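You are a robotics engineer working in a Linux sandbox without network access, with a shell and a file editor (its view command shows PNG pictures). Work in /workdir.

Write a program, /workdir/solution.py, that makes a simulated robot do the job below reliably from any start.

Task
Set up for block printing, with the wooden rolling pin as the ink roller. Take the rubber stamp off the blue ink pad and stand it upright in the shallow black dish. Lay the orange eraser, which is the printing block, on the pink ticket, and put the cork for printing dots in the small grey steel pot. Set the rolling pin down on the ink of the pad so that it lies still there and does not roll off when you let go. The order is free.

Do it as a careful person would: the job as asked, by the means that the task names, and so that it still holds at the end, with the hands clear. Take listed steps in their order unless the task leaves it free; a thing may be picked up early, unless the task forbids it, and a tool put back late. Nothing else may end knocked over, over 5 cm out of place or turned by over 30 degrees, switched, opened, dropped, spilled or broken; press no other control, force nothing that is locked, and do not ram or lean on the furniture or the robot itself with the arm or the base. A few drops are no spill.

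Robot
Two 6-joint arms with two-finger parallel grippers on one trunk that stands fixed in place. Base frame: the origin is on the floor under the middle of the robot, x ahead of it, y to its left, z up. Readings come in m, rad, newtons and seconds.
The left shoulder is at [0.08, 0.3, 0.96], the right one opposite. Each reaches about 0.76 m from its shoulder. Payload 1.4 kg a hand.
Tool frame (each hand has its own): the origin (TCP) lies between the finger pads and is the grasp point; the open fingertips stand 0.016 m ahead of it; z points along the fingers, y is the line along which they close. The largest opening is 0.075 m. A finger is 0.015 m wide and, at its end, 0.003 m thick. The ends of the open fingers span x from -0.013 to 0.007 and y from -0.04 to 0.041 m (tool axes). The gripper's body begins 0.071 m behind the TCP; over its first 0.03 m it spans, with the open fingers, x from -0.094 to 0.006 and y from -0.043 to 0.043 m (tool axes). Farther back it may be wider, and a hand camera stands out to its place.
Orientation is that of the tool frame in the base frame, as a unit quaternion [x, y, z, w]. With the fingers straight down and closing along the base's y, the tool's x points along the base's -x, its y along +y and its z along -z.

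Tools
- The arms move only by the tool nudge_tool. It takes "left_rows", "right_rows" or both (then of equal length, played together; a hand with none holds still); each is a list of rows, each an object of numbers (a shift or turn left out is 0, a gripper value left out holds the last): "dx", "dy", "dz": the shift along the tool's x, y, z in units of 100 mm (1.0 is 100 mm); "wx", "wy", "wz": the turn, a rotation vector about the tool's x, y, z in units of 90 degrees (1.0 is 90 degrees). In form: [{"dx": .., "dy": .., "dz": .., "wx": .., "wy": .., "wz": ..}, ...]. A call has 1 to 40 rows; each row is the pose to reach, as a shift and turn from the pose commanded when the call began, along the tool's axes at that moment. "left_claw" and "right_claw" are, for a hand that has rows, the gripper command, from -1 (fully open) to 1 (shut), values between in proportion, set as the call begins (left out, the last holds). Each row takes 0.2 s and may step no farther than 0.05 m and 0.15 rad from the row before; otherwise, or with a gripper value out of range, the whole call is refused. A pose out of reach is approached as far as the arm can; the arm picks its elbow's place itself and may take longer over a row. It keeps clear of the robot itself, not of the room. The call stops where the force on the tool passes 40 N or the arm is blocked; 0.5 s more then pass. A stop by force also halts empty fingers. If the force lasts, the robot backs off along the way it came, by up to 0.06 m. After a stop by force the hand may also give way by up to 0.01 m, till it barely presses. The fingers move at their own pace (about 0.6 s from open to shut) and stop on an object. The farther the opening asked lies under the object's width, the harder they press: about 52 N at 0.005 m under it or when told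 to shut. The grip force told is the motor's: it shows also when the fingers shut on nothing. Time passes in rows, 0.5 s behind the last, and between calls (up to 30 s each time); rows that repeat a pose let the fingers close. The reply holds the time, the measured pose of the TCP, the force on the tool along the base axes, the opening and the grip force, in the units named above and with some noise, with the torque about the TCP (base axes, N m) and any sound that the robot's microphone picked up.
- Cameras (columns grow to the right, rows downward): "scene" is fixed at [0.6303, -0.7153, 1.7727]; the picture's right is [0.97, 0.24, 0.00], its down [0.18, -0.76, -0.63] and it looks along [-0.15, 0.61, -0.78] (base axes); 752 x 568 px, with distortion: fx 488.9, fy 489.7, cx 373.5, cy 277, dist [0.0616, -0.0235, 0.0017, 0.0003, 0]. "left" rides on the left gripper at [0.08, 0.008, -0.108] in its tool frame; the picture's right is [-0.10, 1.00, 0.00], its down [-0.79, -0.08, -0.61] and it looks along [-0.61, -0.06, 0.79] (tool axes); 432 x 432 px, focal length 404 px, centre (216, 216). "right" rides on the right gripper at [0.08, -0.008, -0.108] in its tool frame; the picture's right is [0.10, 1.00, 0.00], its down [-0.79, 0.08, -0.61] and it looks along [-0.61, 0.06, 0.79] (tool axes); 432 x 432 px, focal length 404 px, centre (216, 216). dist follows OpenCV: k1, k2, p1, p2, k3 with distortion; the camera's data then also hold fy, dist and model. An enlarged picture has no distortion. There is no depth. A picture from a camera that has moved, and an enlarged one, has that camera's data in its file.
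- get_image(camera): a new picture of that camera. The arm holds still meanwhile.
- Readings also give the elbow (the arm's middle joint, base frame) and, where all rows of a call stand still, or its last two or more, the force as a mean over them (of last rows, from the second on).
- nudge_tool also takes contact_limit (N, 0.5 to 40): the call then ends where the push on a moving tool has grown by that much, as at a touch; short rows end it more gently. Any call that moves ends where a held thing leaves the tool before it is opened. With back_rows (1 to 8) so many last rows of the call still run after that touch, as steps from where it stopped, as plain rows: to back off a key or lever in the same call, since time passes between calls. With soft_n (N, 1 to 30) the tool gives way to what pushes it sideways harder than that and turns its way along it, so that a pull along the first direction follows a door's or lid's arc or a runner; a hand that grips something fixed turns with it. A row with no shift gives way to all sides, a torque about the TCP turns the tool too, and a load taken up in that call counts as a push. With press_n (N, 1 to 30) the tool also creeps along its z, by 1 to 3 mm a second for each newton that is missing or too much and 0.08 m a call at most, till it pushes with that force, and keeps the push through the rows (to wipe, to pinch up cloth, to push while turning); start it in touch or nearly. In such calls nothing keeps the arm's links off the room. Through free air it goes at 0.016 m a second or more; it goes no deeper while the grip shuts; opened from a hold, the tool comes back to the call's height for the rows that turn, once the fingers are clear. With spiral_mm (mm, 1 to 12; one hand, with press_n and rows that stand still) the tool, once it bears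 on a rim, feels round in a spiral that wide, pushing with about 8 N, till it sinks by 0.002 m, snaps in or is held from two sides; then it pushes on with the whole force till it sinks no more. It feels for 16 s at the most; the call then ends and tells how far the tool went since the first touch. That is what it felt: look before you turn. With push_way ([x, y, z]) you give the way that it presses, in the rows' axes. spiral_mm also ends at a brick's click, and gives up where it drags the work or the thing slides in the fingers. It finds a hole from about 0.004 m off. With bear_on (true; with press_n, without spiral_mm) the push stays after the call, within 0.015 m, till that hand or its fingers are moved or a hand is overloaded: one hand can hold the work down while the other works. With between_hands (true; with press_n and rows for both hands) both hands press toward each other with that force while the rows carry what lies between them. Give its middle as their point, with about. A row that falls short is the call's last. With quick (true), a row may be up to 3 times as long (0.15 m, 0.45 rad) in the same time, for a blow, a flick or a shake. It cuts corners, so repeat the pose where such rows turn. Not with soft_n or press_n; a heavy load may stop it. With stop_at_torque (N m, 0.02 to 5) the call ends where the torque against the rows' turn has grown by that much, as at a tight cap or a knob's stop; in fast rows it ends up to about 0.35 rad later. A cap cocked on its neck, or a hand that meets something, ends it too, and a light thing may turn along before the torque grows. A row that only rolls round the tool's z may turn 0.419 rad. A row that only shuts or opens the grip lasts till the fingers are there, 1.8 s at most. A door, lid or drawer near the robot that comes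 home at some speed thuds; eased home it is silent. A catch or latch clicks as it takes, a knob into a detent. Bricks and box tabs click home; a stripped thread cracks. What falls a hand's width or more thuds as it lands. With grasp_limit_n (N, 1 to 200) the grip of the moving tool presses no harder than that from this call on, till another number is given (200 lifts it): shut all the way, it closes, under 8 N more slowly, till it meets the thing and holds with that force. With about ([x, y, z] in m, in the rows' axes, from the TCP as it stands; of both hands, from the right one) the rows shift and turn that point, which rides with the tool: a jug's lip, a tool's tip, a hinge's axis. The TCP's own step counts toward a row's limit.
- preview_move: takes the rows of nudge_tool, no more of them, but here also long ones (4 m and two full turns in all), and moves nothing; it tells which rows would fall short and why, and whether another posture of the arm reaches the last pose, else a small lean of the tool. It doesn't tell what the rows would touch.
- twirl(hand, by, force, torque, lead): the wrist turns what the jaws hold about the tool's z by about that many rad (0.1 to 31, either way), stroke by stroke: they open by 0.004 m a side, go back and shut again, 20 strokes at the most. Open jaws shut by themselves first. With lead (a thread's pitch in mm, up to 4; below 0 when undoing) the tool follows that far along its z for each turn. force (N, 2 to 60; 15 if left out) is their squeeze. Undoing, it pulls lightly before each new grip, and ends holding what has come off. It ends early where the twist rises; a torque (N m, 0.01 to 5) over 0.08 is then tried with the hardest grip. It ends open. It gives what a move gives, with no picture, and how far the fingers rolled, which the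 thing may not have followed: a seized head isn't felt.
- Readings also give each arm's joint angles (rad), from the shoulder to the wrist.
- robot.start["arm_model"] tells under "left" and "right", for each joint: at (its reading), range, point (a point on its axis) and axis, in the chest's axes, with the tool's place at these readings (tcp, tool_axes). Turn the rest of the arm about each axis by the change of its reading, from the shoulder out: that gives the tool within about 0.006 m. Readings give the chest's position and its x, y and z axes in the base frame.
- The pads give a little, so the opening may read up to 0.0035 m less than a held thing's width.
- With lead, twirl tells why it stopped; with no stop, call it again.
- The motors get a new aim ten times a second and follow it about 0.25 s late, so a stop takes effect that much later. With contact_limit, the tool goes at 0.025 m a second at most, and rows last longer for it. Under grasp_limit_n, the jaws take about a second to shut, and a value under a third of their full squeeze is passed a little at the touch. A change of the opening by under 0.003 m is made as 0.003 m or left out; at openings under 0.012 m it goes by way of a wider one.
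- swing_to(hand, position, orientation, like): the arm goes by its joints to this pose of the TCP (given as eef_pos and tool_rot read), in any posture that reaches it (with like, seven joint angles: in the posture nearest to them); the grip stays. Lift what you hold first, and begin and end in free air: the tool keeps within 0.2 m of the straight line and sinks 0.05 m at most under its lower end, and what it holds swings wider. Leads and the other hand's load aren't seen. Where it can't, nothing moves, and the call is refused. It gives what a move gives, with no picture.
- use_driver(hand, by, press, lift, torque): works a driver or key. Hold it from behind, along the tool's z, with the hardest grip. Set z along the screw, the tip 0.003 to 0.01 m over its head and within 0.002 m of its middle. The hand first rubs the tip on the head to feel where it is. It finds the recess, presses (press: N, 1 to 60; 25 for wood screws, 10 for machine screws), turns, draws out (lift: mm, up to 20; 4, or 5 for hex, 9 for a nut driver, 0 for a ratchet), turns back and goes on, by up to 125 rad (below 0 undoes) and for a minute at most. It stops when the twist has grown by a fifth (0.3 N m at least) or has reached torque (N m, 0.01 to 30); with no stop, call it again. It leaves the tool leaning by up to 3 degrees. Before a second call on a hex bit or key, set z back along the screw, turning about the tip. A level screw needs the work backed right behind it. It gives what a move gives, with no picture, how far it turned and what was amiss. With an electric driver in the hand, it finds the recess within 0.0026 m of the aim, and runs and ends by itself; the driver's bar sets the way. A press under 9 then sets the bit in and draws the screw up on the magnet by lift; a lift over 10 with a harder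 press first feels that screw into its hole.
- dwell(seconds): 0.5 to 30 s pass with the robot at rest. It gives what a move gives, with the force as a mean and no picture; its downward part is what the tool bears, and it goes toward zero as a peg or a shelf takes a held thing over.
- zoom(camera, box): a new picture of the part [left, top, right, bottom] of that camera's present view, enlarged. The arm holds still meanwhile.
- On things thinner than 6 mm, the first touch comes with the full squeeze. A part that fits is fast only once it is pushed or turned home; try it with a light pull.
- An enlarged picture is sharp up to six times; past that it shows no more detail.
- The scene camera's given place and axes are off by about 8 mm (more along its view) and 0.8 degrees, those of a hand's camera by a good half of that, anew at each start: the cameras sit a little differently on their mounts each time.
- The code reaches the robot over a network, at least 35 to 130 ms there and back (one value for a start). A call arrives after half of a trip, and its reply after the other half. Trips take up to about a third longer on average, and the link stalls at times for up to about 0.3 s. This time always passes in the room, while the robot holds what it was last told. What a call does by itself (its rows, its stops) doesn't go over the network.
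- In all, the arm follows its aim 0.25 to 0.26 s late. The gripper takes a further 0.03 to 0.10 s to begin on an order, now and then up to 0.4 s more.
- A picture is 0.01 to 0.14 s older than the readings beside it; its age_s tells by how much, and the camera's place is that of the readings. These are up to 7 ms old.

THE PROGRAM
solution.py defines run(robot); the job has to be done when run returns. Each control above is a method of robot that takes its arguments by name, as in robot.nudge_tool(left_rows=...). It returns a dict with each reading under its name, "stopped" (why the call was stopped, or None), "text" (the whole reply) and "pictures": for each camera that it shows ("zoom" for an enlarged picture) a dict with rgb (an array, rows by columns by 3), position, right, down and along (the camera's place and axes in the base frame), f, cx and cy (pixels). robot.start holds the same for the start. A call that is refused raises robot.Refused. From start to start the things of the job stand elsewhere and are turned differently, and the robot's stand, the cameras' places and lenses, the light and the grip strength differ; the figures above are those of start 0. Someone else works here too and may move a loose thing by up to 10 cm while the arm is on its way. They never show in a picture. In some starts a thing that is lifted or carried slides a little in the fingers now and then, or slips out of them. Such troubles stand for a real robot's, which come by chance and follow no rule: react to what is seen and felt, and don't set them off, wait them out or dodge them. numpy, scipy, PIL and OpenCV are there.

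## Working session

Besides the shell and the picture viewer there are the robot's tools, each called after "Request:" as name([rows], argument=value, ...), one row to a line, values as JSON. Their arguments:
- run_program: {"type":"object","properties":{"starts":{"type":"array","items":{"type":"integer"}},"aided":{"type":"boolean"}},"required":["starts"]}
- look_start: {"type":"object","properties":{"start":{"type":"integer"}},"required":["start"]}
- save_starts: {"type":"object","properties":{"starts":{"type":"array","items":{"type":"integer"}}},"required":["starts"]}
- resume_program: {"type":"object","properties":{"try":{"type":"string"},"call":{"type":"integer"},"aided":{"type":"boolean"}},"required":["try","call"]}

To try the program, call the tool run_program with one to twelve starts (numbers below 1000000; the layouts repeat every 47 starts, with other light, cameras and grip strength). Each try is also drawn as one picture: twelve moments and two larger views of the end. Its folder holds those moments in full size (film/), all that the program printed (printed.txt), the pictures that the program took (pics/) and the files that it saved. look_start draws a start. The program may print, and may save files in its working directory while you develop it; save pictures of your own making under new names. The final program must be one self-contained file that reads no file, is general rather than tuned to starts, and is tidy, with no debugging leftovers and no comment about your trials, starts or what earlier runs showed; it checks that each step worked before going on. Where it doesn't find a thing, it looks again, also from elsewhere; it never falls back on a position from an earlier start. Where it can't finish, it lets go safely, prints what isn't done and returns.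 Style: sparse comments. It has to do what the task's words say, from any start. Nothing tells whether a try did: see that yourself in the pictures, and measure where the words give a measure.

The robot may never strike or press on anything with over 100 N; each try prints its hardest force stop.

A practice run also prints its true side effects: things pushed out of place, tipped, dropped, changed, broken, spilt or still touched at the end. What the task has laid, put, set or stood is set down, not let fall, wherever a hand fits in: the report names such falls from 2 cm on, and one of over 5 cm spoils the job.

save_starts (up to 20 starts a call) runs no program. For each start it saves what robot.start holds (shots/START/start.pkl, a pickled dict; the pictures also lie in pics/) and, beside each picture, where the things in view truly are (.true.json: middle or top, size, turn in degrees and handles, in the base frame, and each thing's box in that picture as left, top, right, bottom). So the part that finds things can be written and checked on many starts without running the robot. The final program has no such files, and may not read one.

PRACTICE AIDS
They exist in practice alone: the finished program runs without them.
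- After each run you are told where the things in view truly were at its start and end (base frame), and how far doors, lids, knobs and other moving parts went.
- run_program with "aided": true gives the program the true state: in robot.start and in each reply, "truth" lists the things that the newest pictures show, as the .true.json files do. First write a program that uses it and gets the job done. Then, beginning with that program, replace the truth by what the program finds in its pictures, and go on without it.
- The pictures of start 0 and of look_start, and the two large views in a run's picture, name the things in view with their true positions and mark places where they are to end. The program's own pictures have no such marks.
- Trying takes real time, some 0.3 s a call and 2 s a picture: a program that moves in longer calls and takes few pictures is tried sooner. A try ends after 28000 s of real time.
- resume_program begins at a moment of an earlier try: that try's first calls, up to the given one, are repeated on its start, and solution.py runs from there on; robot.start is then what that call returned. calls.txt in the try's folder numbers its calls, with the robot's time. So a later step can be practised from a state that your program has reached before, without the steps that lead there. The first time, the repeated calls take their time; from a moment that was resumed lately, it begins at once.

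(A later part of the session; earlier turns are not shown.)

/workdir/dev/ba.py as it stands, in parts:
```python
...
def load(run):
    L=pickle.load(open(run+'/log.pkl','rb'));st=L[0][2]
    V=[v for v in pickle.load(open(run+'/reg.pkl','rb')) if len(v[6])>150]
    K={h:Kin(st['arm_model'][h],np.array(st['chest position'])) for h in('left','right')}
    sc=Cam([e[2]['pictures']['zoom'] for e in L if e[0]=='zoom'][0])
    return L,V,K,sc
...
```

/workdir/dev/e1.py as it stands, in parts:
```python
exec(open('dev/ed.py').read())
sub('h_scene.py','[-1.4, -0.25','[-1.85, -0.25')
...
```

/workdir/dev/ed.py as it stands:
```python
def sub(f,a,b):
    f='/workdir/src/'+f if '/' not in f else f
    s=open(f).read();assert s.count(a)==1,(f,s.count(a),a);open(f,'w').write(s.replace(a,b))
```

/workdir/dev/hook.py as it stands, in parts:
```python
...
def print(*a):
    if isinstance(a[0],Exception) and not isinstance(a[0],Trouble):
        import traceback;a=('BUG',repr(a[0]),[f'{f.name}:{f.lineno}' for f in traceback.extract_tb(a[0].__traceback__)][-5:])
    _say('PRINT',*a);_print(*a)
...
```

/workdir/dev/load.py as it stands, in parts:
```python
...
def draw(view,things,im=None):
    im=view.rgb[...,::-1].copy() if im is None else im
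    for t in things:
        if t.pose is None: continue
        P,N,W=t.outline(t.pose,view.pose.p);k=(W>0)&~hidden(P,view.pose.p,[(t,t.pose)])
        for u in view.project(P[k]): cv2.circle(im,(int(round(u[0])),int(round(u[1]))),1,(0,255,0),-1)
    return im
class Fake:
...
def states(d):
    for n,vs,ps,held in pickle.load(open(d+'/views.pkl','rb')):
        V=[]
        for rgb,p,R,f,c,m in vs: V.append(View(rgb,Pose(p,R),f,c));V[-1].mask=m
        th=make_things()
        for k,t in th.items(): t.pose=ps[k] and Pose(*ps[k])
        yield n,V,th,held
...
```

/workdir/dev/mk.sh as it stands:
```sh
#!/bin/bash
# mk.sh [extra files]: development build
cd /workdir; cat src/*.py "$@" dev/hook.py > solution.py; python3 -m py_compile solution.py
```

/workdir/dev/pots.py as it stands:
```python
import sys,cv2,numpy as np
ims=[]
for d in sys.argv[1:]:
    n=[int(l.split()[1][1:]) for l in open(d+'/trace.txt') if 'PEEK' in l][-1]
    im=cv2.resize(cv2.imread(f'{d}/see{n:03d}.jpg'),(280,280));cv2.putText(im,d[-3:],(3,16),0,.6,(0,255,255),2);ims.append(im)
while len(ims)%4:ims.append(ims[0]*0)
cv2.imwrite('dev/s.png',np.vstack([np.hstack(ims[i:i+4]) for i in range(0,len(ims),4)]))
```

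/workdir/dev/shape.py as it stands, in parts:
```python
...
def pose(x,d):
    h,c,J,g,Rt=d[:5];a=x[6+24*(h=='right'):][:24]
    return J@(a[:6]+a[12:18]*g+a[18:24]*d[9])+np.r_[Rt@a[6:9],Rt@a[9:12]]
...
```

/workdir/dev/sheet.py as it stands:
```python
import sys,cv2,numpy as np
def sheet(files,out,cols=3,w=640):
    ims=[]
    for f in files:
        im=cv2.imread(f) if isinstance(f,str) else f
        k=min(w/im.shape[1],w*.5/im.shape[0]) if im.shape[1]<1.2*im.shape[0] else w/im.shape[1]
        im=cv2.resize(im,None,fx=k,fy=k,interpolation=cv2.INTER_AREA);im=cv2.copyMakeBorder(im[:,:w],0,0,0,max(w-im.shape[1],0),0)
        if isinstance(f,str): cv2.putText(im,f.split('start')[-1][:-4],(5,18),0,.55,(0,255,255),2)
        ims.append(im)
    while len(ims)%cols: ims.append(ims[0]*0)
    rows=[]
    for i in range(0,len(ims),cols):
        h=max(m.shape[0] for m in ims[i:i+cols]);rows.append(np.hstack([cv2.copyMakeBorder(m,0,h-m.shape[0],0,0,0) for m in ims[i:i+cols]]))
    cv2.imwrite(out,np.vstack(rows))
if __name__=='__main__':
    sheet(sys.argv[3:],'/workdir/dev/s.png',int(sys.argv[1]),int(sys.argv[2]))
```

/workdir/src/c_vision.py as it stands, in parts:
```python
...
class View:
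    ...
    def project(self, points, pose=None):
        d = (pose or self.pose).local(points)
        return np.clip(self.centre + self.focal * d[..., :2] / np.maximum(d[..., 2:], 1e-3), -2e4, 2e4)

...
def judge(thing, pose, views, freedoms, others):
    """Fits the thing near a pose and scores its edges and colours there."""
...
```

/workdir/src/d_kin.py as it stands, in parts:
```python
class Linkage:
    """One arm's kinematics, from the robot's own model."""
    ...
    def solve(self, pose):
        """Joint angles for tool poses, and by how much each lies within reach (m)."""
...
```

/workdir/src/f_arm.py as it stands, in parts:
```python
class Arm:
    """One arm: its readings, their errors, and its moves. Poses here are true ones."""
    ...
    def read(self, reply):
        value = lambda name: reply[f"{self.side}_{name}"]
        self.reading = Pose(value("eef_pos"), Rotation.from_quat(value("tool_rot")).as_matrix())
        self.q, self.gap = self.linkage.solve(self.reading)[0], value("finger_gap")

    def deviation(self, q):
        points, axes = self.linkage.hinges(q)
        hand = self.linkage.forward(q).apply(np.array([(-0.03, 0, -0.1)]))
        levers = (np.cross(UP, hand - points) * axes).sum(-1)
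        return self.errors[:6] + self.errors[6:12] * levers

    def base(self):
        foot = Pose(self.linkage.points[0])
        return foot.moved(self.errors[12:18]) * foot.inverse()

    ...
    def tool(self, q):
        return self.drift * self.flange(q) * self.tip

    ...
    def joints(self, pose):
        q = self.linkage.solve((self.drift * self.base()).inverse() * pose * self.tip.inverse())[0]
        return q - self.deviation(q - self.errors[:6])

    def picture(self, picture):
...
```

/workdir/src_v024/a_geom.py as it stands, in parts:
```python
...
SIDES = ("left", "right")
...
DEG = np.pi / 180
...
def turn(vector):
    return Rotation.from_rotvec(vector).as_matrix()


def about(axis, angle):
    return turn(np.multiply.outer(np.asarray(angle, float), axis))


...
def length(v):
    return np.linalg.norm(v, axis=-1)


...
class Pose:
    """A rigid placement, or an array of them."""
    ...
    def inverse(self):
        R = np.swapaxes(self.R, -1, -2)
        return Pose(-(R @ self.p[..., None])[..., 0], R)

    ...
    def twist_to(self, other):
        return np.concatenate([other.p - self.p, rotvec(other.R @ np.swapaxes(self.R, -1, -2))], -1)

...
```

```bash
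cd /workdir; cat dev/load.py; cat > dev/tcmd.py <<'E'
exec(open('dev/load.py').read())
import pickle
np.set_printoptions(precision=2,suppress=True,linewidth=200)
def chain(run,side):
    L=pickle.load(open(f'runs/{run}/log.pkl','rb'));st=L[0][2]
    K=Linkage(st['arm_model'][side],np.array(st['chest position']))
    rd=lambda r:Pose(r[side+'_eef_pos'],Rotation.from_quat(r[side+'_tool_rot']).as_matrix())
    cmd=rd(st)
    for k,(n,a,r) in enumerate(L):
        rows=None
        if n=='swing_to' and a['hand']==side: cmd=Pose(a['position'],Rotation.from_quat(a['orientation']).as_matrix());rows=[cmd]
        if n=='nudge_tool' and side+'_rows' in a:
            rows=[cmd*Pose(np.array([x['dx'],x['dy'],x['dz']])*.1,turn(np.array([x['wx'],x['wy'],x['wz']])*90*DEG)) for x in a[side+'_rows']]
            cmd=rows[-1]
            if r['stopped']:cmd=rd(r)
        if rows: yield k,K,rows,rd(r),r
if __name__=='__main__':
  run,side,a,b=sys.argv[1:]
  for k,K,rows,m,r in chain(run,side):
    if int(a)<=k<=int(b):
        qc,s=K.solve(rows[-1]);qm=K.solve(m)[0]
        print(k,r['time'],len(rows),'cmd',qc/DEG,'slack',round(s*1e3,1),'cmd-meas',(qc-qm)/DEG,(rows[-1].p-m.p)*1e3,[l for l in r['text'].split('\n') if 'short' in l or 'reach' in l])
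E
python3 dev/tcmd.py 028_start475 left 175 200
```

```text
import pickle,json,sys,time,glob
exec(''.join(open(f).read() for f in sorted(glob.glob('/workdir/src/*.py'))))
np.set_printoptions(linewidth=200,suppress=True,precision=2)
NM={'ticket':'laundry ticket','pad':'ink pad_top','dish':'dark dish','pot':'small steel pot','pin':'rolling pin','stamp':'rubber stamp','eraser':'eraser','cork':'cork'}
def truth(T): return {t['name']+('_top' if 'top' in t else ''):t for t in T}
def draw(view,things,im=None):
    im=view.rgb[...,::-1].copy() if im is None else im
    for t in things:
        if t.pose is None: continue
        P,N,W=t.outline(t.pose,view.pose.p);k=(W>0)&~hidden(P,view.pose.p,[(t,t.pose)])
        for u in view.project(P[k]): cv2.circle(im,(int(round(u[0])),int(round(u[1]))),1,(0,255,0),-1)
    return im
class Fake:
    def __init__(s,start): s.start=start
def states(d):
    for n,vs,ps,held in pickle.load(open(d+'/views.pkl','rb')):
        V=[]
        for rgb,p,R,f,c,m in vs: V.append(View(rgb,Pose(p,R),f,c));V[-1].mask=m
        th=make_things()
        for k,t in th.items(): t.pose=ps[k] and Pose(*ps[k])
        yield n,V,th,held
exec(open('/workdir/dev/sheet.py').read().split("if __name__")[0])
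175 360.8 4 cmd [ 18.37  40.47  58.58  41.98  68.88 -29.29] slack 39.0 cmd-meas [ 0.19  0.57 -0.47  0.19  0.49  0.25] [ 0.7  -0.93 -3.01] []
176 362.8 7 cmd [ 18.46  40.31  63.38  37.57  69.12 -29.24] slack 47.6 cmd-meas [ 0.06  0.3  -0.12  0.2   0.14 -0.  ] [-0.39 -0.1  -2.59] []
179 365.5 4 cmd [ 18.33  39.67  64.95  36.07  68.51 -29.81] slack 50.6 cmd-meas [-0.04 -0.38  0.95 -0.94 -0.36 -0.27] [-0.21 -0.44 -0.43] []
180 366.6 3 cmd [ 18.24  39.37  65.86  35.11  68.41 -29.54] slack 52.4 cmd-meas [-0.03 -0.67  0.89 -0.7  -0.25  0.03] [-0.86 -0.19  2.2 ] []
181 368.0 4 cmd [ 18.34  39.34  67.58  33.41  68.71 -29.22] slack 55.9 cmd-meas [ 0.04 -0.37 -0.24  0.17  0.1   0.18] [ 0.27 -0.36  4.66] []
182 369.2 3 cmd [ 18.39  40.37  66.4   34.4   69.07 -29.33] slack 53.5 cmd-meas [-0.07  0.44 -0.24 -0.03 -0.03  0.02] [ 1.05  0.25 -2.48] []
183 370.8 5 cmd [ 18.15  40.56  68.05  32.41  68.35 -29.57] slack 56.8 cmd-meas [-0.11  0.51  0.57 -0.62 -0.38  0.04] [-0.3   0.09 -7.  ] []
184 372.4 5 cmd [ 18.23  40.64  68.6   31.77  68.44 -29.32] slack 58.0 cmd-meas [-0.13  0.71  0.75 -0.86 -0.34  0.19] [-0.28  0.24 -9.56] []
185 374.8 3 cmd [ 18.23  40.64  68.6   31.77  68.44 -29.32] slack 58.0 cmd-meas [-0.08  0.69  0.55 -0.27  0.23 -0.11] [-0.78  1.84 -9.66] []
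186 376.8 7 cmd [ 18.17  39.3   62.82  37.33  67.84 -29.12] slack 46.6 cmd-meas [-0.01 -0.31 -0.15 -0.14 -0.21  0.04] [ 0.69 -0.76  4.38] []
187 380.6 16 cmd [12.54 55.61 33.38 46.67 86.43 -6.33] slack 7.5 cmd-meas [-0.27 -0.54  1.76 -1.09  0.11  0.29] [ 0.24  2.99 -3.38] []
190 383.6 4 cmd [12.21 61.98 20.56 53.11 87.17 -5.97] slack 0.9 cmd-meas [-0.33  1.58 -2.02  1.75  0.21  0.47] [-0.92  4.16 -7.77] []
191 385.2 4 cmd [12.02 62.95 18.91 54.74 87.23 -5.63] slack 0.5 cmd-meas [-0.32  1.2  -4.39  1.5   0.18  0.26] [ 4.52  2.93 12.09] []
192 386.5 7 cmd [12.   62.29 18.24 54.78 87.14 -6.07] slack 0.4 cmd-meas [-0.38 -0.85 -4.9  -0.15  0.19 -0.23] [11.71  2.45 40.34] []
194 391.5 14 cmd [15.59 15.67 95.66 22.27 89.16 -3.52] slack 126.3 cmd-meas [ 0.23 -0.16  1.36 -0.96  0.07  0.29] [-2.61 -1.34 -5.6 ] []
197 395.0 9 cmd [15.68 14.81 98.81 21.8  88.3  -4.16] slack 135.7 cmd-meas [ 0.12  0.09 -0.14  0.03 -0.52 -0.28] [-0.1  -2.37  0.2 ] []
198 396.6 5 cmd [ 15.89  14.41 100.71  20.65  88.07  -4.29] slack 141.5 cmd-meas [ 0.08 -0.05  0.13 -0.37 -0.5  -0.31] [ 0.23 -1.97  0.42] []
199 398.4 6 cmd [ 15.9   15.87 104.27  16.26  88.07  -4.32] slack 152.7 cmd-meas [ 0.15  1.27  0.22 -0.65 -0.33 -0.18] [ 0.3  -2.22 -9.85] []
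200 399.6 3 cmd [ 15.96  16.28 104.43  15.95  88.56  -4.  ] slack 153.2 cmd-meas [ 0.15  1.41 -0.11 -0.18  0.03 -0.11] [ 0.36 -1.23 -9.9 ] []
```

```bash
cd /workdir; cat > dev/telbow.py <<'E'
import sys;sys.argv=sys.argv[:1]
exec(open('dev/tcmd.py').read().split("if __name__")[0])
import os
out=[]
for d in sorted(glob.glob('runs/02[2-8]*')):
    if not os.path.exists(d+'/log.pkl'):continue
    L=pickle.load(open(d+'/log.pkl','rb'));_l=pickle.load;pickle.load=lambda f:L
    for side in SIDES:
        for k,K,rows,m,r in chain(d[5:],side):
            qc,s=K.solve(rows[-1]);qm=K.solve(m)[0]
            if s<0.008: out.append((qc[2]/DEG,s*1e3,*((qc-qm)[1:4]/DEG),(rows[-1].p-m.p)[2]*1e3,d[5:],side,k))
    pickle.load=_l;del L
print(K.range,K.links,K.zero/DEG)
for o in sorted(out)[:45]:print(np.array(o[:6]),*o[6:])
print(len(out))
E
python3 dev/telbow.py
```

```text
[[-2.58  3.02]
 [-1.54  2.06]
 [ 0.03  3.05]
 [-1.54  1.54]
 [ 0.03  3.11]
 [-2.06  2.06]] [0.26 0.25 0.07] [ -0.     0.01  13.75 -13.77  90.    -0.  ]
[15.01  0.03  2.19 -3.79  2.35 -4.22] 027_start449 right 114
[15.21  0.04  2.17 -3.59  1.93 -4.43] 026_start402 right 113
[16.27  0.12  1.74 -2.43  1.48 -6.24] 024_start355 right 119
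[ 16.61   0.16  -0.     2.87  -0.39 -18.12] 022_start293 left 190
[17.92  0.34  2.01 -3.29  2.5  -3.54] 025_start329 right 382
[18.24  0.39 -0.85 -4.9  -0.15 40.34] 028_start475 left 192
[18.55  0.45 -0.33 -1.95  0.06 16.15] 022_start293 left 191
[18.91  0.52  1.2  -4.39  1.5  12.09] 028_start475 left 191
[18.97  0.54 -2.29  3.1  -2.17  9.61] 022_start293 left 192
[ 18.97   0.54   1.21   0.01   0.85 -15.28] 022_start293 left 194
[18.97  0.54 -2.04  5.23 -2.85 -5.34] 022_start293 left 193
[18.97  0.54 -0.72  2.79 -0.83 -8.57] 022_start293 left 197
[ 18.97   0.54   2.65  -0.56   0.89 -27.81] 022_start293 left 204
[ 18.97   0.54   0.93   2.8    0.12 -29.29] 022_start293 left 198
[ 18.97   0.54   1.15   0.25   0.31 -15.15] 022_start293 left 199
[ 18.97   0.54   1.5   -1.13   2.29 -14.63] 022_start293 left 200
[ 18.97   0.54   1.27   0.7    1.37 -22.02] 022_start293 left 201
[ 18.97   0.54   3.96   2.77  -0.39 -61.76] 022_start293 left 203
[ 18.97   0.54   2.9   -0.1   -0.25 -30.71] 022_start293 left 202
[ 18.97   0.54   2.45  -0.2    2.96 -33.33] 022_start293 left 206
[ 18.97   0.54   2.93  -0.     0.96 -34.93] 022_start293 left 205
[20.52  0.9  -2.36  3.59 -2.92  7.26] 028_start482 left 145
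[20.56  0.91  1.58 -2.02  1.75 -7.77] 028_start475 left 190
[21.09  1.05 -1.68  2.62 -1.81  4.63] 028_start482 left 147
[21.23  1.1  -0.38 -0.31  0.79  4.29] 022_start293 left 207
[22.89  1.64 -1.29  0.66 -0.77 11.77] 022_start293 left 208
[23.28  1.78 -0.57  0.28 -0.19  4.52] 028_start482 left 146
[26.24  3.06 -0.5  -0.1   0.03  4.28] 025_start329 right 383
[28.1   4.04 -0.77  0.09 -0.13  5.64] 025_start329 right 384
[28.26  4.13  0.73 -0.41  0.27 -5.69] 027_start418 left 100
[28.43  4.22 -2.55 -0.27 -3.53 35.65] 022_start299 right 225
[28.74  4.42  1.22 -1.53  0.62 -4.1 ] 022_start293 left 184
[28.74  4.42  1.02 -1.54  1.05 -3.19] 022_start293 left 187
[28.76  4.4   0.18 -0.16 -0.15 -0.45] 022_start282 right 71
[29.16  4.66 -0.89 -3.2  -1.28 30.29] 027_start449 right 311
[29.31  4.74 -0.61 -2.66 -2.23 28.65] 022_start299 right 224
[29.47  4.83  0.27  0.3  -0.23 -3.29] 028_start479 left 105
[29.54  4.89  0.27 -0.15 -0.02 -1.42] 024_start374 right 79
[29.58  4.9   0.95 -1.63  0.73 -0.9 ] 028_start479 right 77
[29.6   4.94 -0.05 -0.41  0.02  2.94] 022_start293 left 325
[29.76  5.01  0.98 -0.82  0.28 -5.66] 028_start479 left 148
[29.89  5.1  -2.08 -0.07 -2.04 20.15] 022_start289 right 291
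[29.96  5.15  0.26  0.55 -0.2  -5.37] 024_start355 right 62
[30.1   5.23 -1.93  0.31 -2.01 16.83] 022_start289 right 289
[30.16  5.25  1.36 -1.86  1.52 -5.52] 022_start282 right 83
185
```

```bash
cd /workdir; cp -r src src_v028; cat dev/ed.py; python3 - <<'E'
exec(open('dev/ed.py').read())
sub('src/f_arm.py','''        q = self.linkage.solve((self.drift * self.base()).inverse() * pose * self.tip.inverse())[0]
        return q - self.deviation(q - self.errors[:6])
''','''        """The angles for a tool pose, drawn in short of a straight elbow."""
        q = self.linkage.solve((self.drift * self.base()).inverse() * pose * self.tip.inverse())[0]
        q = q - self.deviation(q - self.errors[:6])
        return q + max(27 * DEG - q[2], 0) * np.array([0, -0.49, 1, -0.51, 0, 0])
''')
E
cat > dev/t9.py <<'E'
exec(open('dev/load.py').read())
L=pickle.load(open('runs/028_start475/log.pkl','rb'));a=Arm(Fake(L[0][2]),'left')
print(a.linkage.links*1e3)
for e in (14,18,22,26):
    q=np.array([12,62,e,54,87,-6])*DEG;p=a.tool(q);q2=a.joints(p);print(q2/DEG,p.twist_to(a.tool(q2))*[1e3,1e3,1e3,57,57,57])
E
python3 dev/t9.py
```

```text
def sub(f,a,b):
    f='/workdir/src/'+f if '/' not in f else f
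    s=open(f).read();assert s.count(a)==1,(f,s.count(a),a);open(f,'w').write(s.replace(a,b))
[263.98 252.25  74.06]
[12.   55.64 27.   47.36 87.   -6.  ] [-3.01  0.6  -1.54 -0.    0.   -0.  ]
[12.  57.6 27.  49.4 87.  -6. ] [-2.74  0.54 -1.31 -0.    0.   -0.  ]
[12.   59.56 27.   51.44 87.   -6.  ] [-1.89  0.36 -0.86 -0.    0.   -0.  ]
[12.   61.52 27.   53.48 87.   -6.  ] [-0.44  0.06 -0.24 -0.    0.   -0.  ]
```

```bash
cd /workdir; dev/mk.sh; rm -rf runs/00* runs/01[0-2]*
```

```text
(no output)
```

Request:
run_program(starts=[522,483,484,486,487,489,490,491])

```text
start 522: the program ran to its end; ended at 498 s after 256 calls; force stops 0; side effects: none; picture: runs/029_start522/film.png
truly, at the start (base frame, m): rubber stamp middle [0.514, -0.127, 0.963], turned -90.0 degrees; dark dish middle [0.557, -0.356, 0.926], turned -101.0 degrees; eraser middle [0.581, 0.089, 0.916], turned 119.0 degrees; laundry ticket middle [0.665, 0.164, 0.911], turned -177.0 degrees; cork middle [0.63, -0.022, 0.921], turned -11.0 degrees; small steel pot middle [0.507, 0.288, 0.943], turned 137.0 degrees; rolling pin middle [0.425, -0.127, 0.938], turned -90.0 degrees; ink pad top [0.514, -0.127, 0.924], turned -90.0 degrees; ink pad middle [0.55, -0.127, 0.918], turned -90.0 degrees; cupboard door middle [0.427, -0.145, 0.51], turned to 0.0 degrees (shut 0.0, open 94.0)
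truly, at the end (base frame, m): rubber stamp middle [0.559, -0.358, 0.953], turned -111.0 degrees; dark dish middle [0.559, -0.356, 0.926], turned -101.0 degrees; eraser middle [0.667, 0.165, 0.918], turned 164.0 degrees; laundry ticket middle [0.666, 0.164, 0.911], turned -177.0 degrees; cork middle [0.506, 0.298, 0.924], turned 33.0 degrees; small steel pot middle [0.507, 0.288, 0.943], turned 137.0 degrees; rolling pin middle [0.517, -0.131, 0.954], turned -106.0 degrees
truly, parts that move: cupboard door turns from 0 (shut) to 94 (open) degrees: 0 at the start, 0 to 0 on the way, 0 at the end
real 501 cpu 82 sim 498.0 calls 256

start 483: the program ran to its end; ended at 508 s after 262 calls; force stops 0; side effects: none; picture: runs/029_start483/film.png
truly, at the start (base frame, m): rubber stamp middle [0.575, -0.29, 0.963], turned -90.0 degrees; dark dish middle [0.654, -0.456, 0.926], turned -72.0 degrees; eraser middle [0.717, -0.208, 0.916], turned -108.0 degrees; laundry ticket middle [0.664, 0.07, 0.911], turned -137.0 degrees; cork middle [0.553, -0.09, 0.921], turned 50.0 degrees; small steel pot middle [0.49, 0.09, 0.943], turned -37.0 degrees; rolling pin middle [0.436, -0.254, 0.938], turned 89.0 degrees; ink pad top [0.575, -0.29, 0.924], turned -90.0 degrees; ink pad middle [0.611, -0.29, 0.918], turned -90.0 degrees; cupboard door middle [0.427, -0.245, 0.51], turned to 0.0 degrees (shut 0.0, open 94.0)
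truly, at the end (base frame, m): rubber stamp middle [0.658, -0.459, 0.953], turned -80.0 degrees; dark dish middle [0.654, -0.456, 0.926], turned -72.0 degrees; eraser middle [0.64, 0.062, 0.918], turned -134.0 degrees; laundry ticket middle [0.674, 0.072, 0.911], turned -139.0 degrees; cork middle [0.481, 0.09, 0.924], turned 64.0 degrees; small steel pot middle [0.49, 0.09, 0.943], turned -37.0 degrees; rolling pin middle [0.578, -0.293, 0.954], turned 75.0 degrees
truly, parts that move: cupboard door turns from 0 (shut) to 94 (open) degrees: 0 at the start, 0 to 0 on the way, 0 at the end
real 513 cpu 81 sim 507.3 calls 262

start 484: the program ran to its end; ended at 473 s after 247 calls; force stops 0; side effects: none; picture: runs/029_start484/film.png
truly, at the start (base frame, m): rubber stamp middle [0.514, -0.159, 0.963], turned -90.0 degrees; dark dish middle [0.549, -0.308, 0.926], turned -87.0 degrees; eraser middle [0.662, 0.117, 0.916], turned 139.0 degrees; laundry ticket middle [0.542, 0.005, 0.911], turned -97.0 degrees; cork middle [0.459, 0.095, 0.921], turned 118.0 degrees; small steel pot middle [0.424, 0.229, 0.943], turned -93.0 degrees; rolling pin middle [0.411, -0.15, 0.938], turned -86.0 degrees; ink pad top [0.514, -0.159, 0.924], turned -90.0 degrees; ink pad middle [0.55, -0.159, 0.918], turned -90.0 degrees
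truly, at the end (base frame, m): rubber stamp middle [0.55, -0.307, 0.953], turned -88.0 degrees; dark dish middle [0.549, -0.308, 0.926], turned -87.0 degrees; eraser middle [0.545, -0.001, 0.918], turned 132.0 degrees; laundry ticket middle [0.544, 0.004, 0.911], turned -97.0 degrees; small steel pot middle [0.424, 0.229, 0.943], turned -93.0 degrees; rolling pin middle [0.512, -0.16, 0.954], turned -125.0 degrees; ink pad top [0.514, -0.159, 0.924], turned -90.0 degrees
truly, parts that move: cupboard door turns from 0 (shut) to 94 (open) degrees: 0 at the start, 0 to 0 on the way, 0 at the end
something is not where it was
real 490 cpu 78 sim 472.7 calls 247

start 486: the program ran to its end; ended at 496 s after 253 calls; force stops 0; side effects: none; picture: runs/029_start486/film.png
truly, at the start (base frame, m): rubber stamp middle [0.514, -0.118, 0.963], turned -90.0 degrees; dark dish middle [0.65, -0.301, 0.926], turned -134.0 degrees; eraser middle [0.562, 0.076, 0.916], turned -125.0 degrees; laundry ticket middle [0.604, 0.266, 0.911], turned -120.0 degrees; cork middle [0.566, -0.003, 0.921], turned -69.0 degrees; small steel pot middle [0.464, 0.161, 0.943], turned -103.0 degrees; rolling pin middle [0.425, -0.118, 0.938], turned -90.0 degrees; ink pad top [0.514, -0.118, 0.924], turned -90.0 degrees; ink pad middle [0.55, -0.118, 0.918], turned -90.0 degrees; cupboard door middle [0.427, -0.145, 0.51], turned to 0.0 degrees (shut 0.0, open 94.0)
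truly, at the end (base frame, m): rubber stamp middle [0.651, -0.303, 0.953], turned -71.0 degrees; dark dish middle [0.65, -0.301, 0.926], turned -134.0 degrees; eraser middle [0.574, 0.256, 0.918], turned -101.0 degrees; laundry ticket middle [0.597, 0.271, 0.911], turned -119.0 degrees; small steel pot middle [0.464, 0.161, 0.943], turned -103.0 degrees; rolling pin middle [0.511, -0.119, 0.954], turned -89.0 degrees
truly, parts that move: cupboard door turns from 0 (shut) to 94 (open) degrees: 0 at the start, 0 to 0 on the way, 0 at the end
real 494 cpu 69 sim 495.9 calls 253

start 487: the program ran to its end; ended at 531 s after 271 calls; force stops 0; side effects: none; picture: runs/029_start487/film.png
truly, at the start (base frame, m): rubber stamp middle [0.569, 0.01, 0.963], turned -90.0 degrees; dark dish middle [0.663, -0.172, 0.926], turned 69.0 degrees; eraser middle [0.682, 0.154, 0.916], turned 95.0 degrees; laundry ticket middle [0.651, 0.411, 0.911], turned 121.0 degrees; cork middle [0.55, 0.097, 0.921], turned 77.0 degrees; small steel pot middle [0.464, 0.432, 0.943], turned 62.0 degrees; rolling pin middle [0.48, 0.01, 0.938], turned -90.0 degrees; ink pad top [0.569, 0.01, 0.924], turned -90.0 degrees; ink pad middle [0.605, 0.01, 0.918], turned -90.0 degrees
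truly, at the end (base frame, m): rubber stamp middle [0.667, -0.171, 0.953], turned -91.0 degrees; dark dish middle [0.664, -0.172, 0.926], turned 69.0 degrees; eraser middle [0.662, 0.413, 0.918], turned 150.0 degrees; laundry ticket middle [0.654, 0.411, 0.911], turned 121.0 degrees; cork middle [0.459, 0.422, 0.924], turned 127.0 degrees; small steel pot middle [0.464, 0.432, 0.943], turned 62.0 degrees; rolling pin middle [0.572, 0.004, 0.954], turned -95.0 degrees
truly, parts that move: cupboard door turns from 0 (shut) to 94 (open) degrees: 0 at the start, 0 to 0 on the way, 0 at the end
real 545 cpu 73 sim 530.5 calls 271

start 489: the program ran to its end; ended at 432 s after 232 calls; force stops 0; side effects: none; picture: runs/029_start489/film.png
truly, at the start (base frame, m): rubber stamp middle [0.514, -0.127, 0.963], turned -90.0 degrees; dark dish middle [0.607, -0.306, 0.926], turned 57.0 degrees; eraser middle [0.687, 0.111, 0.916], turned -177.0 degrees; laundry ticket middle [0.614, 0.209, 0.911], turned 116.0 degrees; cork middle [0.561, 0.087, 0.921], turned -78.0 degrees; small steel pot middle [0.433, 0.213, 0.943], turned 50.0 degrees; rolling pin middle [0.425, -0.127, 0.938], turned -90.0 degrees; ink pad top [0.514, -0.127, 0.924], turned -90.0 degrees; ink pad middle [0.55, -0.127, 0.918], turned -90.0 degrees; cupboard door middle [0.427, -0.045, 0.51], turned to 0.0 degrees (shut 0.0, open 94.0)
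truly, at the end (base frame, m): rubber stamp middle [0.609, -0.308, 0.953], turned -80.0 degrees; dark dish middle [0.609, -0.306, 0.926], turned 58.0 degrees; eraser middle [0.62, 0.205, 0.918], turned 151.0 degrees; laundry ticket middle [0.614, 0.209, 0.911], turned 116.0 degrees; cork middle [0.425, 0.222, 0.924], turned -102.0 degrees; small steel pot middle [0.433, 0.213, 0.943], turned 50.0 degrees; rolling pin middle [0.512, -0.128, 0.954], turned -90.0 degrees
truly, parts that move: cupboard door turns from 0 (shut) to 94 (open) degrees: 0 at the start, 0 to 0 on the way, 0 at the end
real 439 cpu 63 sim 432.0 calls 232

start 490: the program ran to its end; ended at 444 s after 230 calls; force stops 0; side effects: none; picture: runs/029_start490/film.png
truly, at the start (base frame, m): rubber stamp middle [0.548, -0.09, 0.963], turned -90.0 degrees; dark dish middle [0.64, -0.288, 0.926], turned 22.0 degrees; eraser middle [0.638, 0.088, 0.916], turned 4.0 degrees; laundry ticket middle [0.629, 0.184, 0.911], turned 173.0 degrees; cork middle [0.592, 0.04, 0.921], turned -123.0 degrees; small steel pot middle [0.417, 0.273, 0.943], turned 106.0 degrees; rolling pin middle [0.428, -0.073, 0.938], turned -97.0 degrees; ink pad top [0.548, -0.09, 0.924], turned -90.0 degrees; ink pad middle [0.584, -0.09, 0.918], turned -90.0 degrees
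truly, at the end (base frame, m): rubber stamp middle [0.641, -0.287, 0.953], turned -120.0 degrees; dark dish middle [0.64, -0.288, 0.926], turned 22.0 degrees; eraser middle [0.633, 0.187, 0.918], turned 0.0 degrees; laundry ticket middle [0.63, 0.185, 0.911], turned 173.0 degrees; small steel pot middle [0.417, 0.273, 0.943], turned 106.0 degrees; rolling pin middle [0.542, -0.087, 0.954], turned -95.0 degrees
truly, parts that move: cupboard door turns from 0 (shut) to 94 (open) degrees: 0 at the start, 0 to 0 on the way, 0 at the end
real 452 cpu 63 sim 443.1 calls 230

start 491: the program ran to its end; ended at 464 s after 238 calls; force stops 0; side effects: none; picture: runs/029_start491/film.png
truly, at the start (base frame, m): rubber stamp middle [0.514, 0.015, 0.963], turned -90.0 degrees; dark dish middle [0.589, -0.173, 0.926], turned -76.0 degrees; eraser middle [0.511, 0.143, 0.916], turned -175.0 degrees; laundry ticket middle [0.621, 0.324, 0.911], turned -85.0 degrees; cork middle [0.602, 0.109, 0.921], turned -30.0 degrees; small steel pot middle [0.459, 0.291, 0.943], turned -66.0 degrees; rolling pin middle [0.425, 0.015, 0.938], turned -90.0 degrees; ink pad top [0.514, 0.015, 0.924], turned -90.0 degrees; ink pad middle [0.55, 0.015, 0.918], turned -90.0 degrees
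truly, at the end (base frame, m): rubber stamp middle [0.59, -0.173, 0.953], turned -90.0 degrees; dark dish middle [0.589, -0.173, 0.926], turned -76.0 degrees; eraser middle [0.626, 0.324, 0.918], turned 165.0 degrees; laundry ticket middle [0.621, 0.324, 0.911], turned -86.0 degrees; small steel pot middle [0.459, 0.291, 0.943], turned -66.0 degrees; rolling pin middle [0.506, 0.019, 0.954], turned -95.0 degrees
real 485 cpu 70 sim 463.2 calls 238
```

```bash
cd /workdir; for r in 483 486; do grep -A45 "TAKE eraser" runs/029_start$r/trace.txt | sed '/TAKE pin/,$d' | tail -16 | cut -c1-170; echo; done; python3 dev/pots.py runs/029_start484 runs/029_start486 runs/029_start490 runs/029_start491
```

```text
380s #183   gripped gap 0.0216 hold [ 3.1 -0.  12.4]
382s #184   settle 2.8
382s #184 PUT onto_goal
387s #186   reg 192 [-0.1 -1.4 -1.8 -0.2  0.2 -0. ]
387s #187   see era 0.60/0.8>0.64 tic 0.74/1.9>0.75 pad 0.75/1.0 dis 0.70/0.9 pot 0.80/1.0 pin 0.65/0.4 sta 0.84/0.9 moved 0  
392s #190   settle 3.5 7.0 13.1
395s #192   settle 7.8 5.9
395s #193   reg 144 [-0.8 -0.6 -0.1 -0.1  0.1  0.1]
395s #194   see era 0.29/0.8>0.57 tic 0.71/1.9 pad 0.75/1.0 dis 0.70/0.9 pot 0.78/1.0 pin 0.66/0.4 sta 0.82/0.9 moved 0  
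395s #194   slid [ 2.9 -0.   3.2 -0.   2.7 -0. ]
398s #196   settle 4.8 2.5
401s #198   settle 1.6 1.3
401s #198   down h44 l-6 t52 stop 7 at [-2.5  0.   7.8]
405s #200   pressed at [4.9 2.3 3.3] aim -5 F [-0.1, -0.1, 1.6]
406s #201   grip 35 -> 35.2 shift [-2.  -1.2 -2.4]
421s #210   see tic 0.69/1.0>0.96 pad 0.72/1.0>0.74 dis 0.68/0.9>0.70 pot 0.80/1.0>0.79 pin 0.66/1.0>0.66 sta 0.78/0.9>0.78 era 0.84/1.0>0.85 moved 0  

363s #170 PUT onto_goal
367s #172   reg 238 [ 0.  -2.4 -1.8 -0.2  0.  -0.3]
367s #173   see era 0.48/1.1>0.54 tic 0.79/1.5>0.79 pad 0.71/0.4 pot 0.84/0.6 pin 0.42/0.1 moved 0  
367s #173   slid [ 7.3  0.  -7.6  0.  22.7 -0. ]
371s #175   reg 325 [-0.1 -1.5 -1.8  0.  -0.1 -0.3]
371s #176   see era 0.57/0.8>0.52 tic 0.81/1.3>0.81 pad 0.70/0.3 pot 0.92/0.3 moved 0  
375s #178   settle 4.4 1.1
378s #180   settle 6.9 6.4
378s #181   reg 265 [ 0.3 -0.5 -1.5  0.  -0.2 -0.2]
378s #182   see era 0.60/0.8>0.41 tic 0.80/1.1 pad 0.69/0.4 pot 0.91/0.3 moved 0  
381s #184   settle 8.5 7.5
386s #187   settle 10.6 6.1 5.3
386s #187   down h-105 l13 t8 stop 7 at [-0.9 -1.4 11.9]
390s #189   pressed at [ 0.1 -1.4  9.6] aim -5 F [0.9, -0.8, 12.6]
392s #190   grip 35 -> 35.2 shift [ 3.9 -0.9 -0.3]
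407s #199   see tic 0.54/1.0>0.89 pad 0.76/1.0>0.75 dis 0.68/1.0>0.67 pot 0.82/1.0>0.80 pin 0.59/1.0>0.59 sta 0.79/0.9>0.80 era 0.44/1.0>0.91 moved 0  
```

View /workdir/dev/s.png

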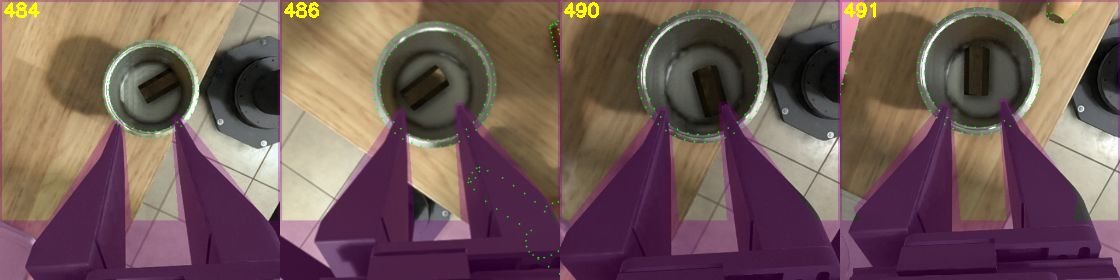

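```bash
cd /workdir; grep -A22 "TAKE eraser" runs/029_start486/trace.txt | grep -E "TAKE|gripped|pressed|grip"| cut -c1-150; python3 - <<'E'
exec(open('dev/load.py').read())
ims=[]
for k,V,th,held in states('runs/029_start486'):
    if k in (173,176,182):
        c=th['eraser'].pose.p
        for v in V:
            im=draw(v,[th['eraser']]);u=v.project(c[None])[0];h=v.focal*.07/length(c-v.pose.p);s=360/(2*h)
            M=np.array([[s,0,180-s*u[0]],[0,s,180-s*u[1]]]);o=cv2.warpAffine(im,M,(360,360),flags=cv2.INTER_CUBIC);cv2.putText(o,f'{k}',(3,14),0,.5,(0,255,255),1);ims.append(o)
cv2.imwrite('dev/s.png',np.vstack([np.hstack(ims[0::2]),np.hstack(ims[1::2])]))
E
```

```text
318s #146 TAKE eraser left 2.8/3.4 h-134 l11 t-15 [565.4  77.3 931.2] gap 43
323s #147   grip 43 -> 43.0 shift [-0.1  0.3 -0.2]
359s #168   pressed at [ 2.2 -0.2  3.3] aim -14 F [-0.3, -0.9, 6.4]
361s #169   grip 0 -> 22.5 shift [ 2.6 -1.4 -1.9]
361s #169   gripped gap 0.0225 hold [-4.2 -0.  15.3]
```

View /workdir/dev/s.png

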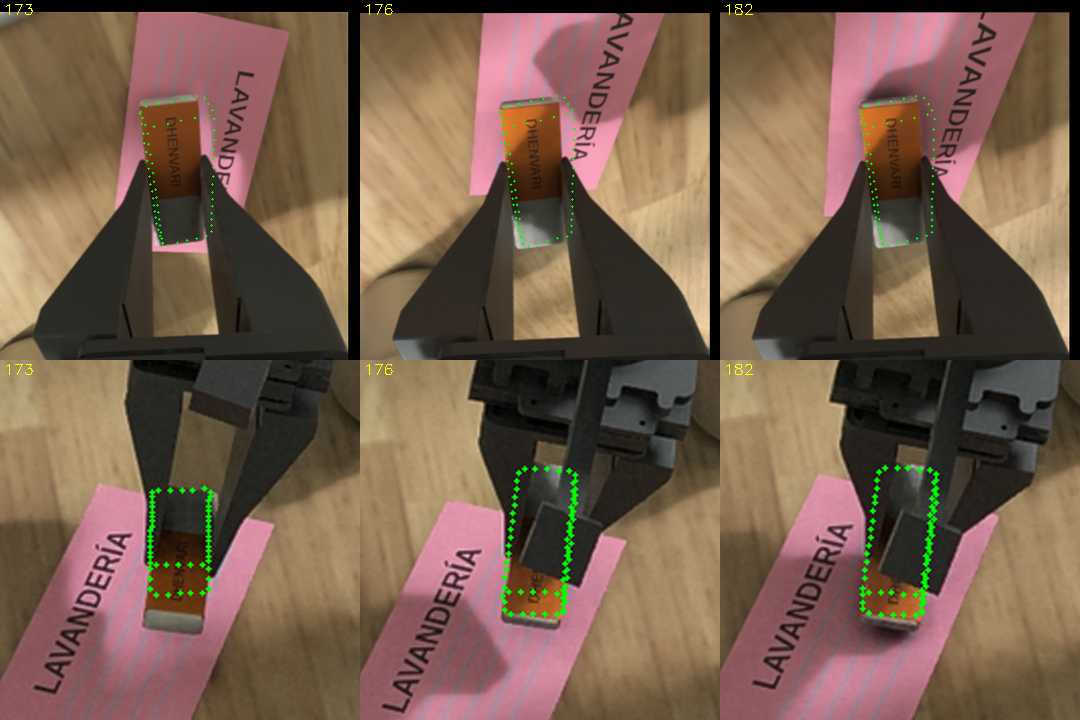

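```bash
cd /workdir; grep -H "slid" runs/02[2-9]*/trace.txt | sed -E 's/runs\///; s/\/trace.txt//; s/ +/ /g' | cut -c1-90 | awk '{printf "%s | ", $0; if(NR%2==0)print ""}'; echo; cat > dev/tsq.py <<'E'
exec(open('dev/load.py').read())
rows=[]
for d in sorted(glob.glob('runs/02[6-9]*')):
    st=pickle.load(open(d+'/log.pkl','rb'))[0][2];arms=[Arm(Fake(st),s) for s in SIDES]
    for k,V,th,held in states(d):
        if held!='eraser' or len(V)!=2:continue
        e=th['eraser'];oth=[(t,t.pose) for t in th.values() if t.pose and t is not e]
        tl=[V[0].pose*a.mount.inverse() for a in arms]
        tool=min(tl,key=lambda t:abs(t.R[:,1]@e.pose.R[:,0]));y=tool.R[:,1];ey=e.pose.R[:,1];y=y*np.sign(y@ey)
        ax=e.pose.R[:,0];ang=np.cross(ey,y)@ax
        x,_,z=tool.R.T;tw=np.array([np.r_[x,0,0,0],np.r_[z,0,0,0],np.r_[0,0,0,y/.033]])*.001
        a=judge(e,e.pose,V,tw,oth).score;b=judge(e,Pose(e.pose.p,about(ax,ang)@e.pose.R),V,tw,oth).score
        rows.append((ang/DEG,a,b))
r=np.array(rows)
for lo,hi in((0,2),(2,4.5),(4.5,7),(7,20)):
    k=(abs(r[:,0])>=lo)&(abs(r[:,0])<hi);print(lo,hi,k.sum(),r[k,1:].mean(0))
E
python3 dev/tsq.py
```

```text
022_start282:444s #230 slid [ -8.9 0. -12.7 0. 0.8 -0. ] | 022_start282:458s #235 slid [ 9.5 0. 12.7 -0. -1.7 -0. ] | 
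022_start282:472s #240 slid [-10.2 0. -14. 0. 1.7 -0. ] | 022_start282:485s #245 slid [10.2 0. 14. -0. -1.7 0. ] | 
022_start282:501s #251 slid [-5.1 0. -1.3 -0. -0.8 0. ] | 022_start282:507s #256 slid [-6.4 0. -7.6 0. 0.4 -0. ] | 
022_start285:681s #336 slid [ 3.8 0. 2.5 -0. -1.3 0. ] | 022_start286:398s #204 slid [-6.4 -0. 13.4 -0. 3. -0. ] | 
022_start286:401s #207 slid [-0. 0. 6.7 0. -0.1 0. ] | 022_start289:176s #77 slid [ -4.8 -0. -11.1 -0. -1.2 -0. ] | 
022_start289:456s #187 slid [ 0.6 0. 2.5 -0. 5.7 -0. ] | 022_start289:648s #285 slid [14. 0. 16.5 0. 0.7 -0. ] | 
022_start293:426s #211 slid [-3.2 -0. 15.3 -0. 6.7 0. ] | 022_start293:432s #214 slid [-7.3 -0. -0.3 -0. -4. -0. ] | 
022_start295:367s #178 slid [-0.3 0. 2.9 -0. 3.3 -0. ] | 023_start332:163s #73 slid [ 1.9 -0. -0.3 0. -0.9 -0. ] | 
023_start332:396s #188 slid [ 2.2 0. -2.5 -0. -0.7 -0. ] | 023_start332:403s #194 slid [ 0.3 0. 1.6 -0. 2. 0. ] | 
023_start332:466s #230 slid [ 3.8 -0. -1.3 -0. 2.1 -0. ] | 024_start329:445s #234 slid [ 7.3 0. -1.9 -0. 1.4 0. ] | 
024_start333:502s #274 slid [ -5.4 0. -11.5 -0. -2. 0. ] | 024_start355:158s #74 slid [ 0.6 -0. 3.8 0. -0. 0. ] | 
024_start355:500s #253 slid [-4.1 0. 2.9 -0. 0. 0. ] | 024_start355:569s #295 slid [-1.3 0. 12.7 0. -1.7 0. ] | 
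024_start358:437s #234 slid [-12.7 0. 14. -0. -0. 0. ] | 024_start358:440s #237 slid [ 14. 0. -14. -0. 0.8 0. ] | 
024_start360:322s #165 slid [-0.3 0. 3.5 -0. 4. -0. ] | 024_start360:460s #250 slid [-1. 0. -1. -0. -1.5 0. ] | 
025_start329:862s #438 slid [ 3.8 0. -1.3 0. 2.1 0. ] | 025_start329:1045s #538 slid [ 2.5 -0. 2.9 0. 2. 0. ] | 
026_start402:582s #290 slid [ 6. -0. 16.5 0. -2.5 0. ] | 027_start376:390s #186 slid [ 2.5 0. 8.9 -0. 0.7 0. ] | 
027_start418:253s #112 slid [ 2.9 0. -3.8 0. 1.9 -0. ] | 027_start434:168s #72 slid [ 1.9 0. -1.3 -0. -0.6 0. ] | 
027_start434:238s #113 slid [-3.8 -0. 1.9 -0. -1. -0. ] | 027_start434:422s #210 slid [-3.2 0. 1.9 0. 0.7 -0. ] | 
027_start449:369s #168 slid [-3.8 -0. 1.3 -0. 11.5 -0. ] | 028_start471:168s #79 slid [-0. 0. 4.1 -0. 0.3 -0. ] | 
028_start475:381s #189 slid [ 2.2 0. -1.9 -0. 1.3 -0. ] | 028_start475:464s #242 slid [-4.5 0. 4.1 -0. 0.7 -0. ] | 
028_start476:230s #112 slid [-2.2 0. 2.9 0. 2.9 -0. ] | 028_start479:333s #162 slid [-3.5 0. 4.8 0. 0.7 0. ] | 
028_start480:240s #122 slid [ 3.8 -0. -5.1 0. -3.8 0. ] | 029_start483:395s #194 slid [ 2.9 -0. 3.2 -0. 2.7 -0. ] | 
029_start484:359s #177 slid [-1. 0. 4.8 -0. 9.3 -0. ] | 029_start486:287s #131 slid [ 0. -0. 1.9 0. 9.5 0. ] | 
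029_start486:367s #173 slid [ 7.3 0. -7.6 0. 22.7 -0. ] | 029_start490:247s #116 slid [-2.9 0. 1.6 0. 1. -0. ] | 

0 2 27 [0.57 0.57]
2 4.5 9 [0.43 0.44]
4.5 7 6 [0.42 0.44]
7 20 15 [0.47 0.49]
```

```bash
cd /workdir; sed -n '/^def fit/,/^def sliding/p' src/c_vision.py; sed -n '/^def sliding/,/^def /p' src/c_vision.py; grep -n -A8 '"eraser"' src/b_shapes.py
```

```text
def fit(thing, pose, views, freedoms, others=(), rounds=3):
    """Moves the pose within the freedoms (twists) to where the outline meets the pictures' edges.

    Returns the pose, the mean edge quality and how much of an outline was in sight in all views.
    """
    freedoms = np.array(freedoms, float)
    lever = thing.radius * 0.8
    sizes = length(freedoms[:, :3]) + lever * length(freedoms[:, 3:])
    limit = 12000 ** (1 / len(sizes)) / 2
    score = seen = 0.0
    for _ in range(rounds):
        cell = max(sizes.max() / limit, 0.0003)
        counts = np.maximum(np.round(sizes / cell), 1)
        trials = grid(*(span(1, 1 / n) for n in counts)).astype(np.float32)
        total, weight, seen = np.zeros(len(trials)), 0.0, 0.0
        for view in views:
            points, normals, weights = thing.outline(pose, view.pose.p)
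            keep = (weights > 0) & (points[:, 2] > COUNTER - 0.01) & ~hidden(points, view.pose.p, [(thing, pose)])
            whole = weights[keep].sum()
            keep &= view.shows(view.project(points)) & ~covered(thing, points, view.pose.p, others)
            if keep.sum() < 4:
                continue
            points, normal, weights = points[keep], view.across(normals[keep]), weights[keep]
            uv = view.project(points)
            scale = view.focal / length(pose.p - view.pose.p)
            pixel = max(1.0, scale * min(max(cell, 0.0004), 0.001))
            moves = [view.project(points + 0.01 * (f[:3] + np.cross(f[3:], points - pose.p))) - uv for f in freedoms]
            shifts = trials @ np.float32((np.array(moves) * normal).sum(-1) * 100 / pixel)
            reach = int(abs(shifts).max()) + 2
            quality = edge_profiles(view, uv, normal, pixel, reach, int(0.6 * cell * scale / pixel))
            rows = np.broadcast_to(np.arange(len(uv), dtype=np.float32), shifts.shape)
            total += cv2.remap(quality, shifts + reach, np.ascontiguousarray(rows), cv2.INTER_LINEAR) @ weights
            weight, seen = weight + weights.sum(), seen + weights.sum() / whole
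        if weight == 0:
            return pose, 0.0, 0.0
        best = np.argmax(total / weight - 0.01 * (trials ** 2).sum(1))
        pose, score = pose.moved(trials[best] @ freedoms), total[best] / weight
        shrink = np.minimum(2.0 / counts, 0.7)
        freedoms, sizes = freedoms * shrink[:, None], sizes * shrink
    return pose, score, seen


def sliding(thing, shift):
def sliding(thing, shift):
    twists = [np.r_[EX * shift, 0, 0, 0], np.r_[EY * shift, 0, 0, 0], np.r_[0, 0, 0, UP * shift / thing.radius]]
    return twists if thing.period else twists[:2]


def paint_of(thing, pose, views):
175:        Thing("eraser", [box(0.031, -0.011, 0.011, -0.006, 0.006, 0.004)],
176-              [("orange", 0.7, grid([-25, -12, 2], [-6, 6], [6])),
177-               ("grey", 0.3, grid([16, 25], [-6, 6], [6]))], 2 * np.pi, upsets=[about(EX, 90 * DEG)]),
178-        Thing("cork", [Prism(hexagon, 0.02, 0.004)],
179-              [("tan", 1, grid([-15, 0, 15], [-5, 5], [0])),
180-               ("tan", -0.6, np.vstack([grid([-12, 12], [-24, 24], [0]), grid([-33, 33], [0], [0])]))], np.pi,
181-              rests=[np.eye(3), about(EX, 30 * DEG)], upsets=[about(EY, 90 * DEG)]),
182-    ]
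183-    return {thing.name: thing for thing in things}
```

```bash
cd /workdir; cat dev/tplan.py; ls shots | wc -l
```

```text
exec(open('dev/load.py').read())
def layout(s):
    st=pickle.load(open(f'shots/{s}/start.pkl','rb'));T=truth(json.load(open(f'shots/{s}/pics/000_scene.true.json'))['things']);S=Scene(Fake(st))
    for n,t in S.things.items():
        tr=T['rubber stamp' if n=='pad' else NM[n]];c=np.array(tr['centre'])
        t.pose=Pose([c[0],c[1],COUNTER+.014*(n=='stamp')],about(UP,(tr['yaw']+90*(n=='cork'))*DEG))*t.rests[1 if n=='cork' else 0]
    return S
def bare(S):
    m=np.ones(MAP_SIZE[::-1],np.uint8);m[:110]=0;m[510:]=0
    for t in []: cv2.fillConvexPoly(m,cv2.convexHull(((t.pose.apply(t.skin)-MAP_CORNER)[:,1::-1]/MAP_CELL).astype(np.int32)),0)
    S.bare=cv2.distanceTransform(m,cv2.DIST_L2,3)*MAP_CELL
def ang(R):
    lean=np.arcsin(R[2,1]);h=np.arctan2(-R[0,1],R[1,1]);M=about(EX,-lean)@about(UP,-h)@R@DOWN
    return f'l{lean/DEG:.0f} t{-np.arctan2(M[0,2],M[0,0])/DEG:.0f}'
if __name__=='__main__':
  names=sys.argv[1].split(',')
  for s in map(int,sys.argv[2:]):
    S=layout(s);P=Planner(S);o=f'{s:2d}'
    for n in GOALS:
      t=S.things[n];t0=time.time()
      if n not in names:
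          t.pose=Pose(S.things['dish'].pose.p+UP*.007) if n=='stamp' else t.pose if n=='pin' else None;continue
      for k in range(3):
        bare(S);tg=P.onto_goal(t);b=P.transfer(t,tg,20);rel=False
        if not b or b.cost>7:
            o+=f' | ({b.cost if b else 99:.0f})'
            if r:=P.transfer(t,a:=P.aside(t),b.cost-3 if b else 30):b,tg,rel=r,a,True
        if not b:o+=f' | {n[:2]} NONE';t.pose=None;break
        hold=settled(b.pick.tool.inverse()*t.pose,t);pl=P.place(b.arm,t,hold,b.width,tg)
        o+=f' | {n[:2]} {b.arm.side[0]} {b.pick.cost:.1f}+{pl.cost:.1f} w{b.width*1e3:.0f} {ang(b.pick.tool.R)}>{ang(pl.tool.R)}'
        t.pose=pl.tool*hold
        if not rel:break
        t.pose=Pose(np.r_[t.pose.p[:2],COUNTER],about(UP,t.pose.yaw))*t.rests[0]
      if n=='cork':t.pose=None
      if time.time()-t0>5:o+=f' {time.time()-t0:.0f}s'
    print(o,flush=True)
60
```

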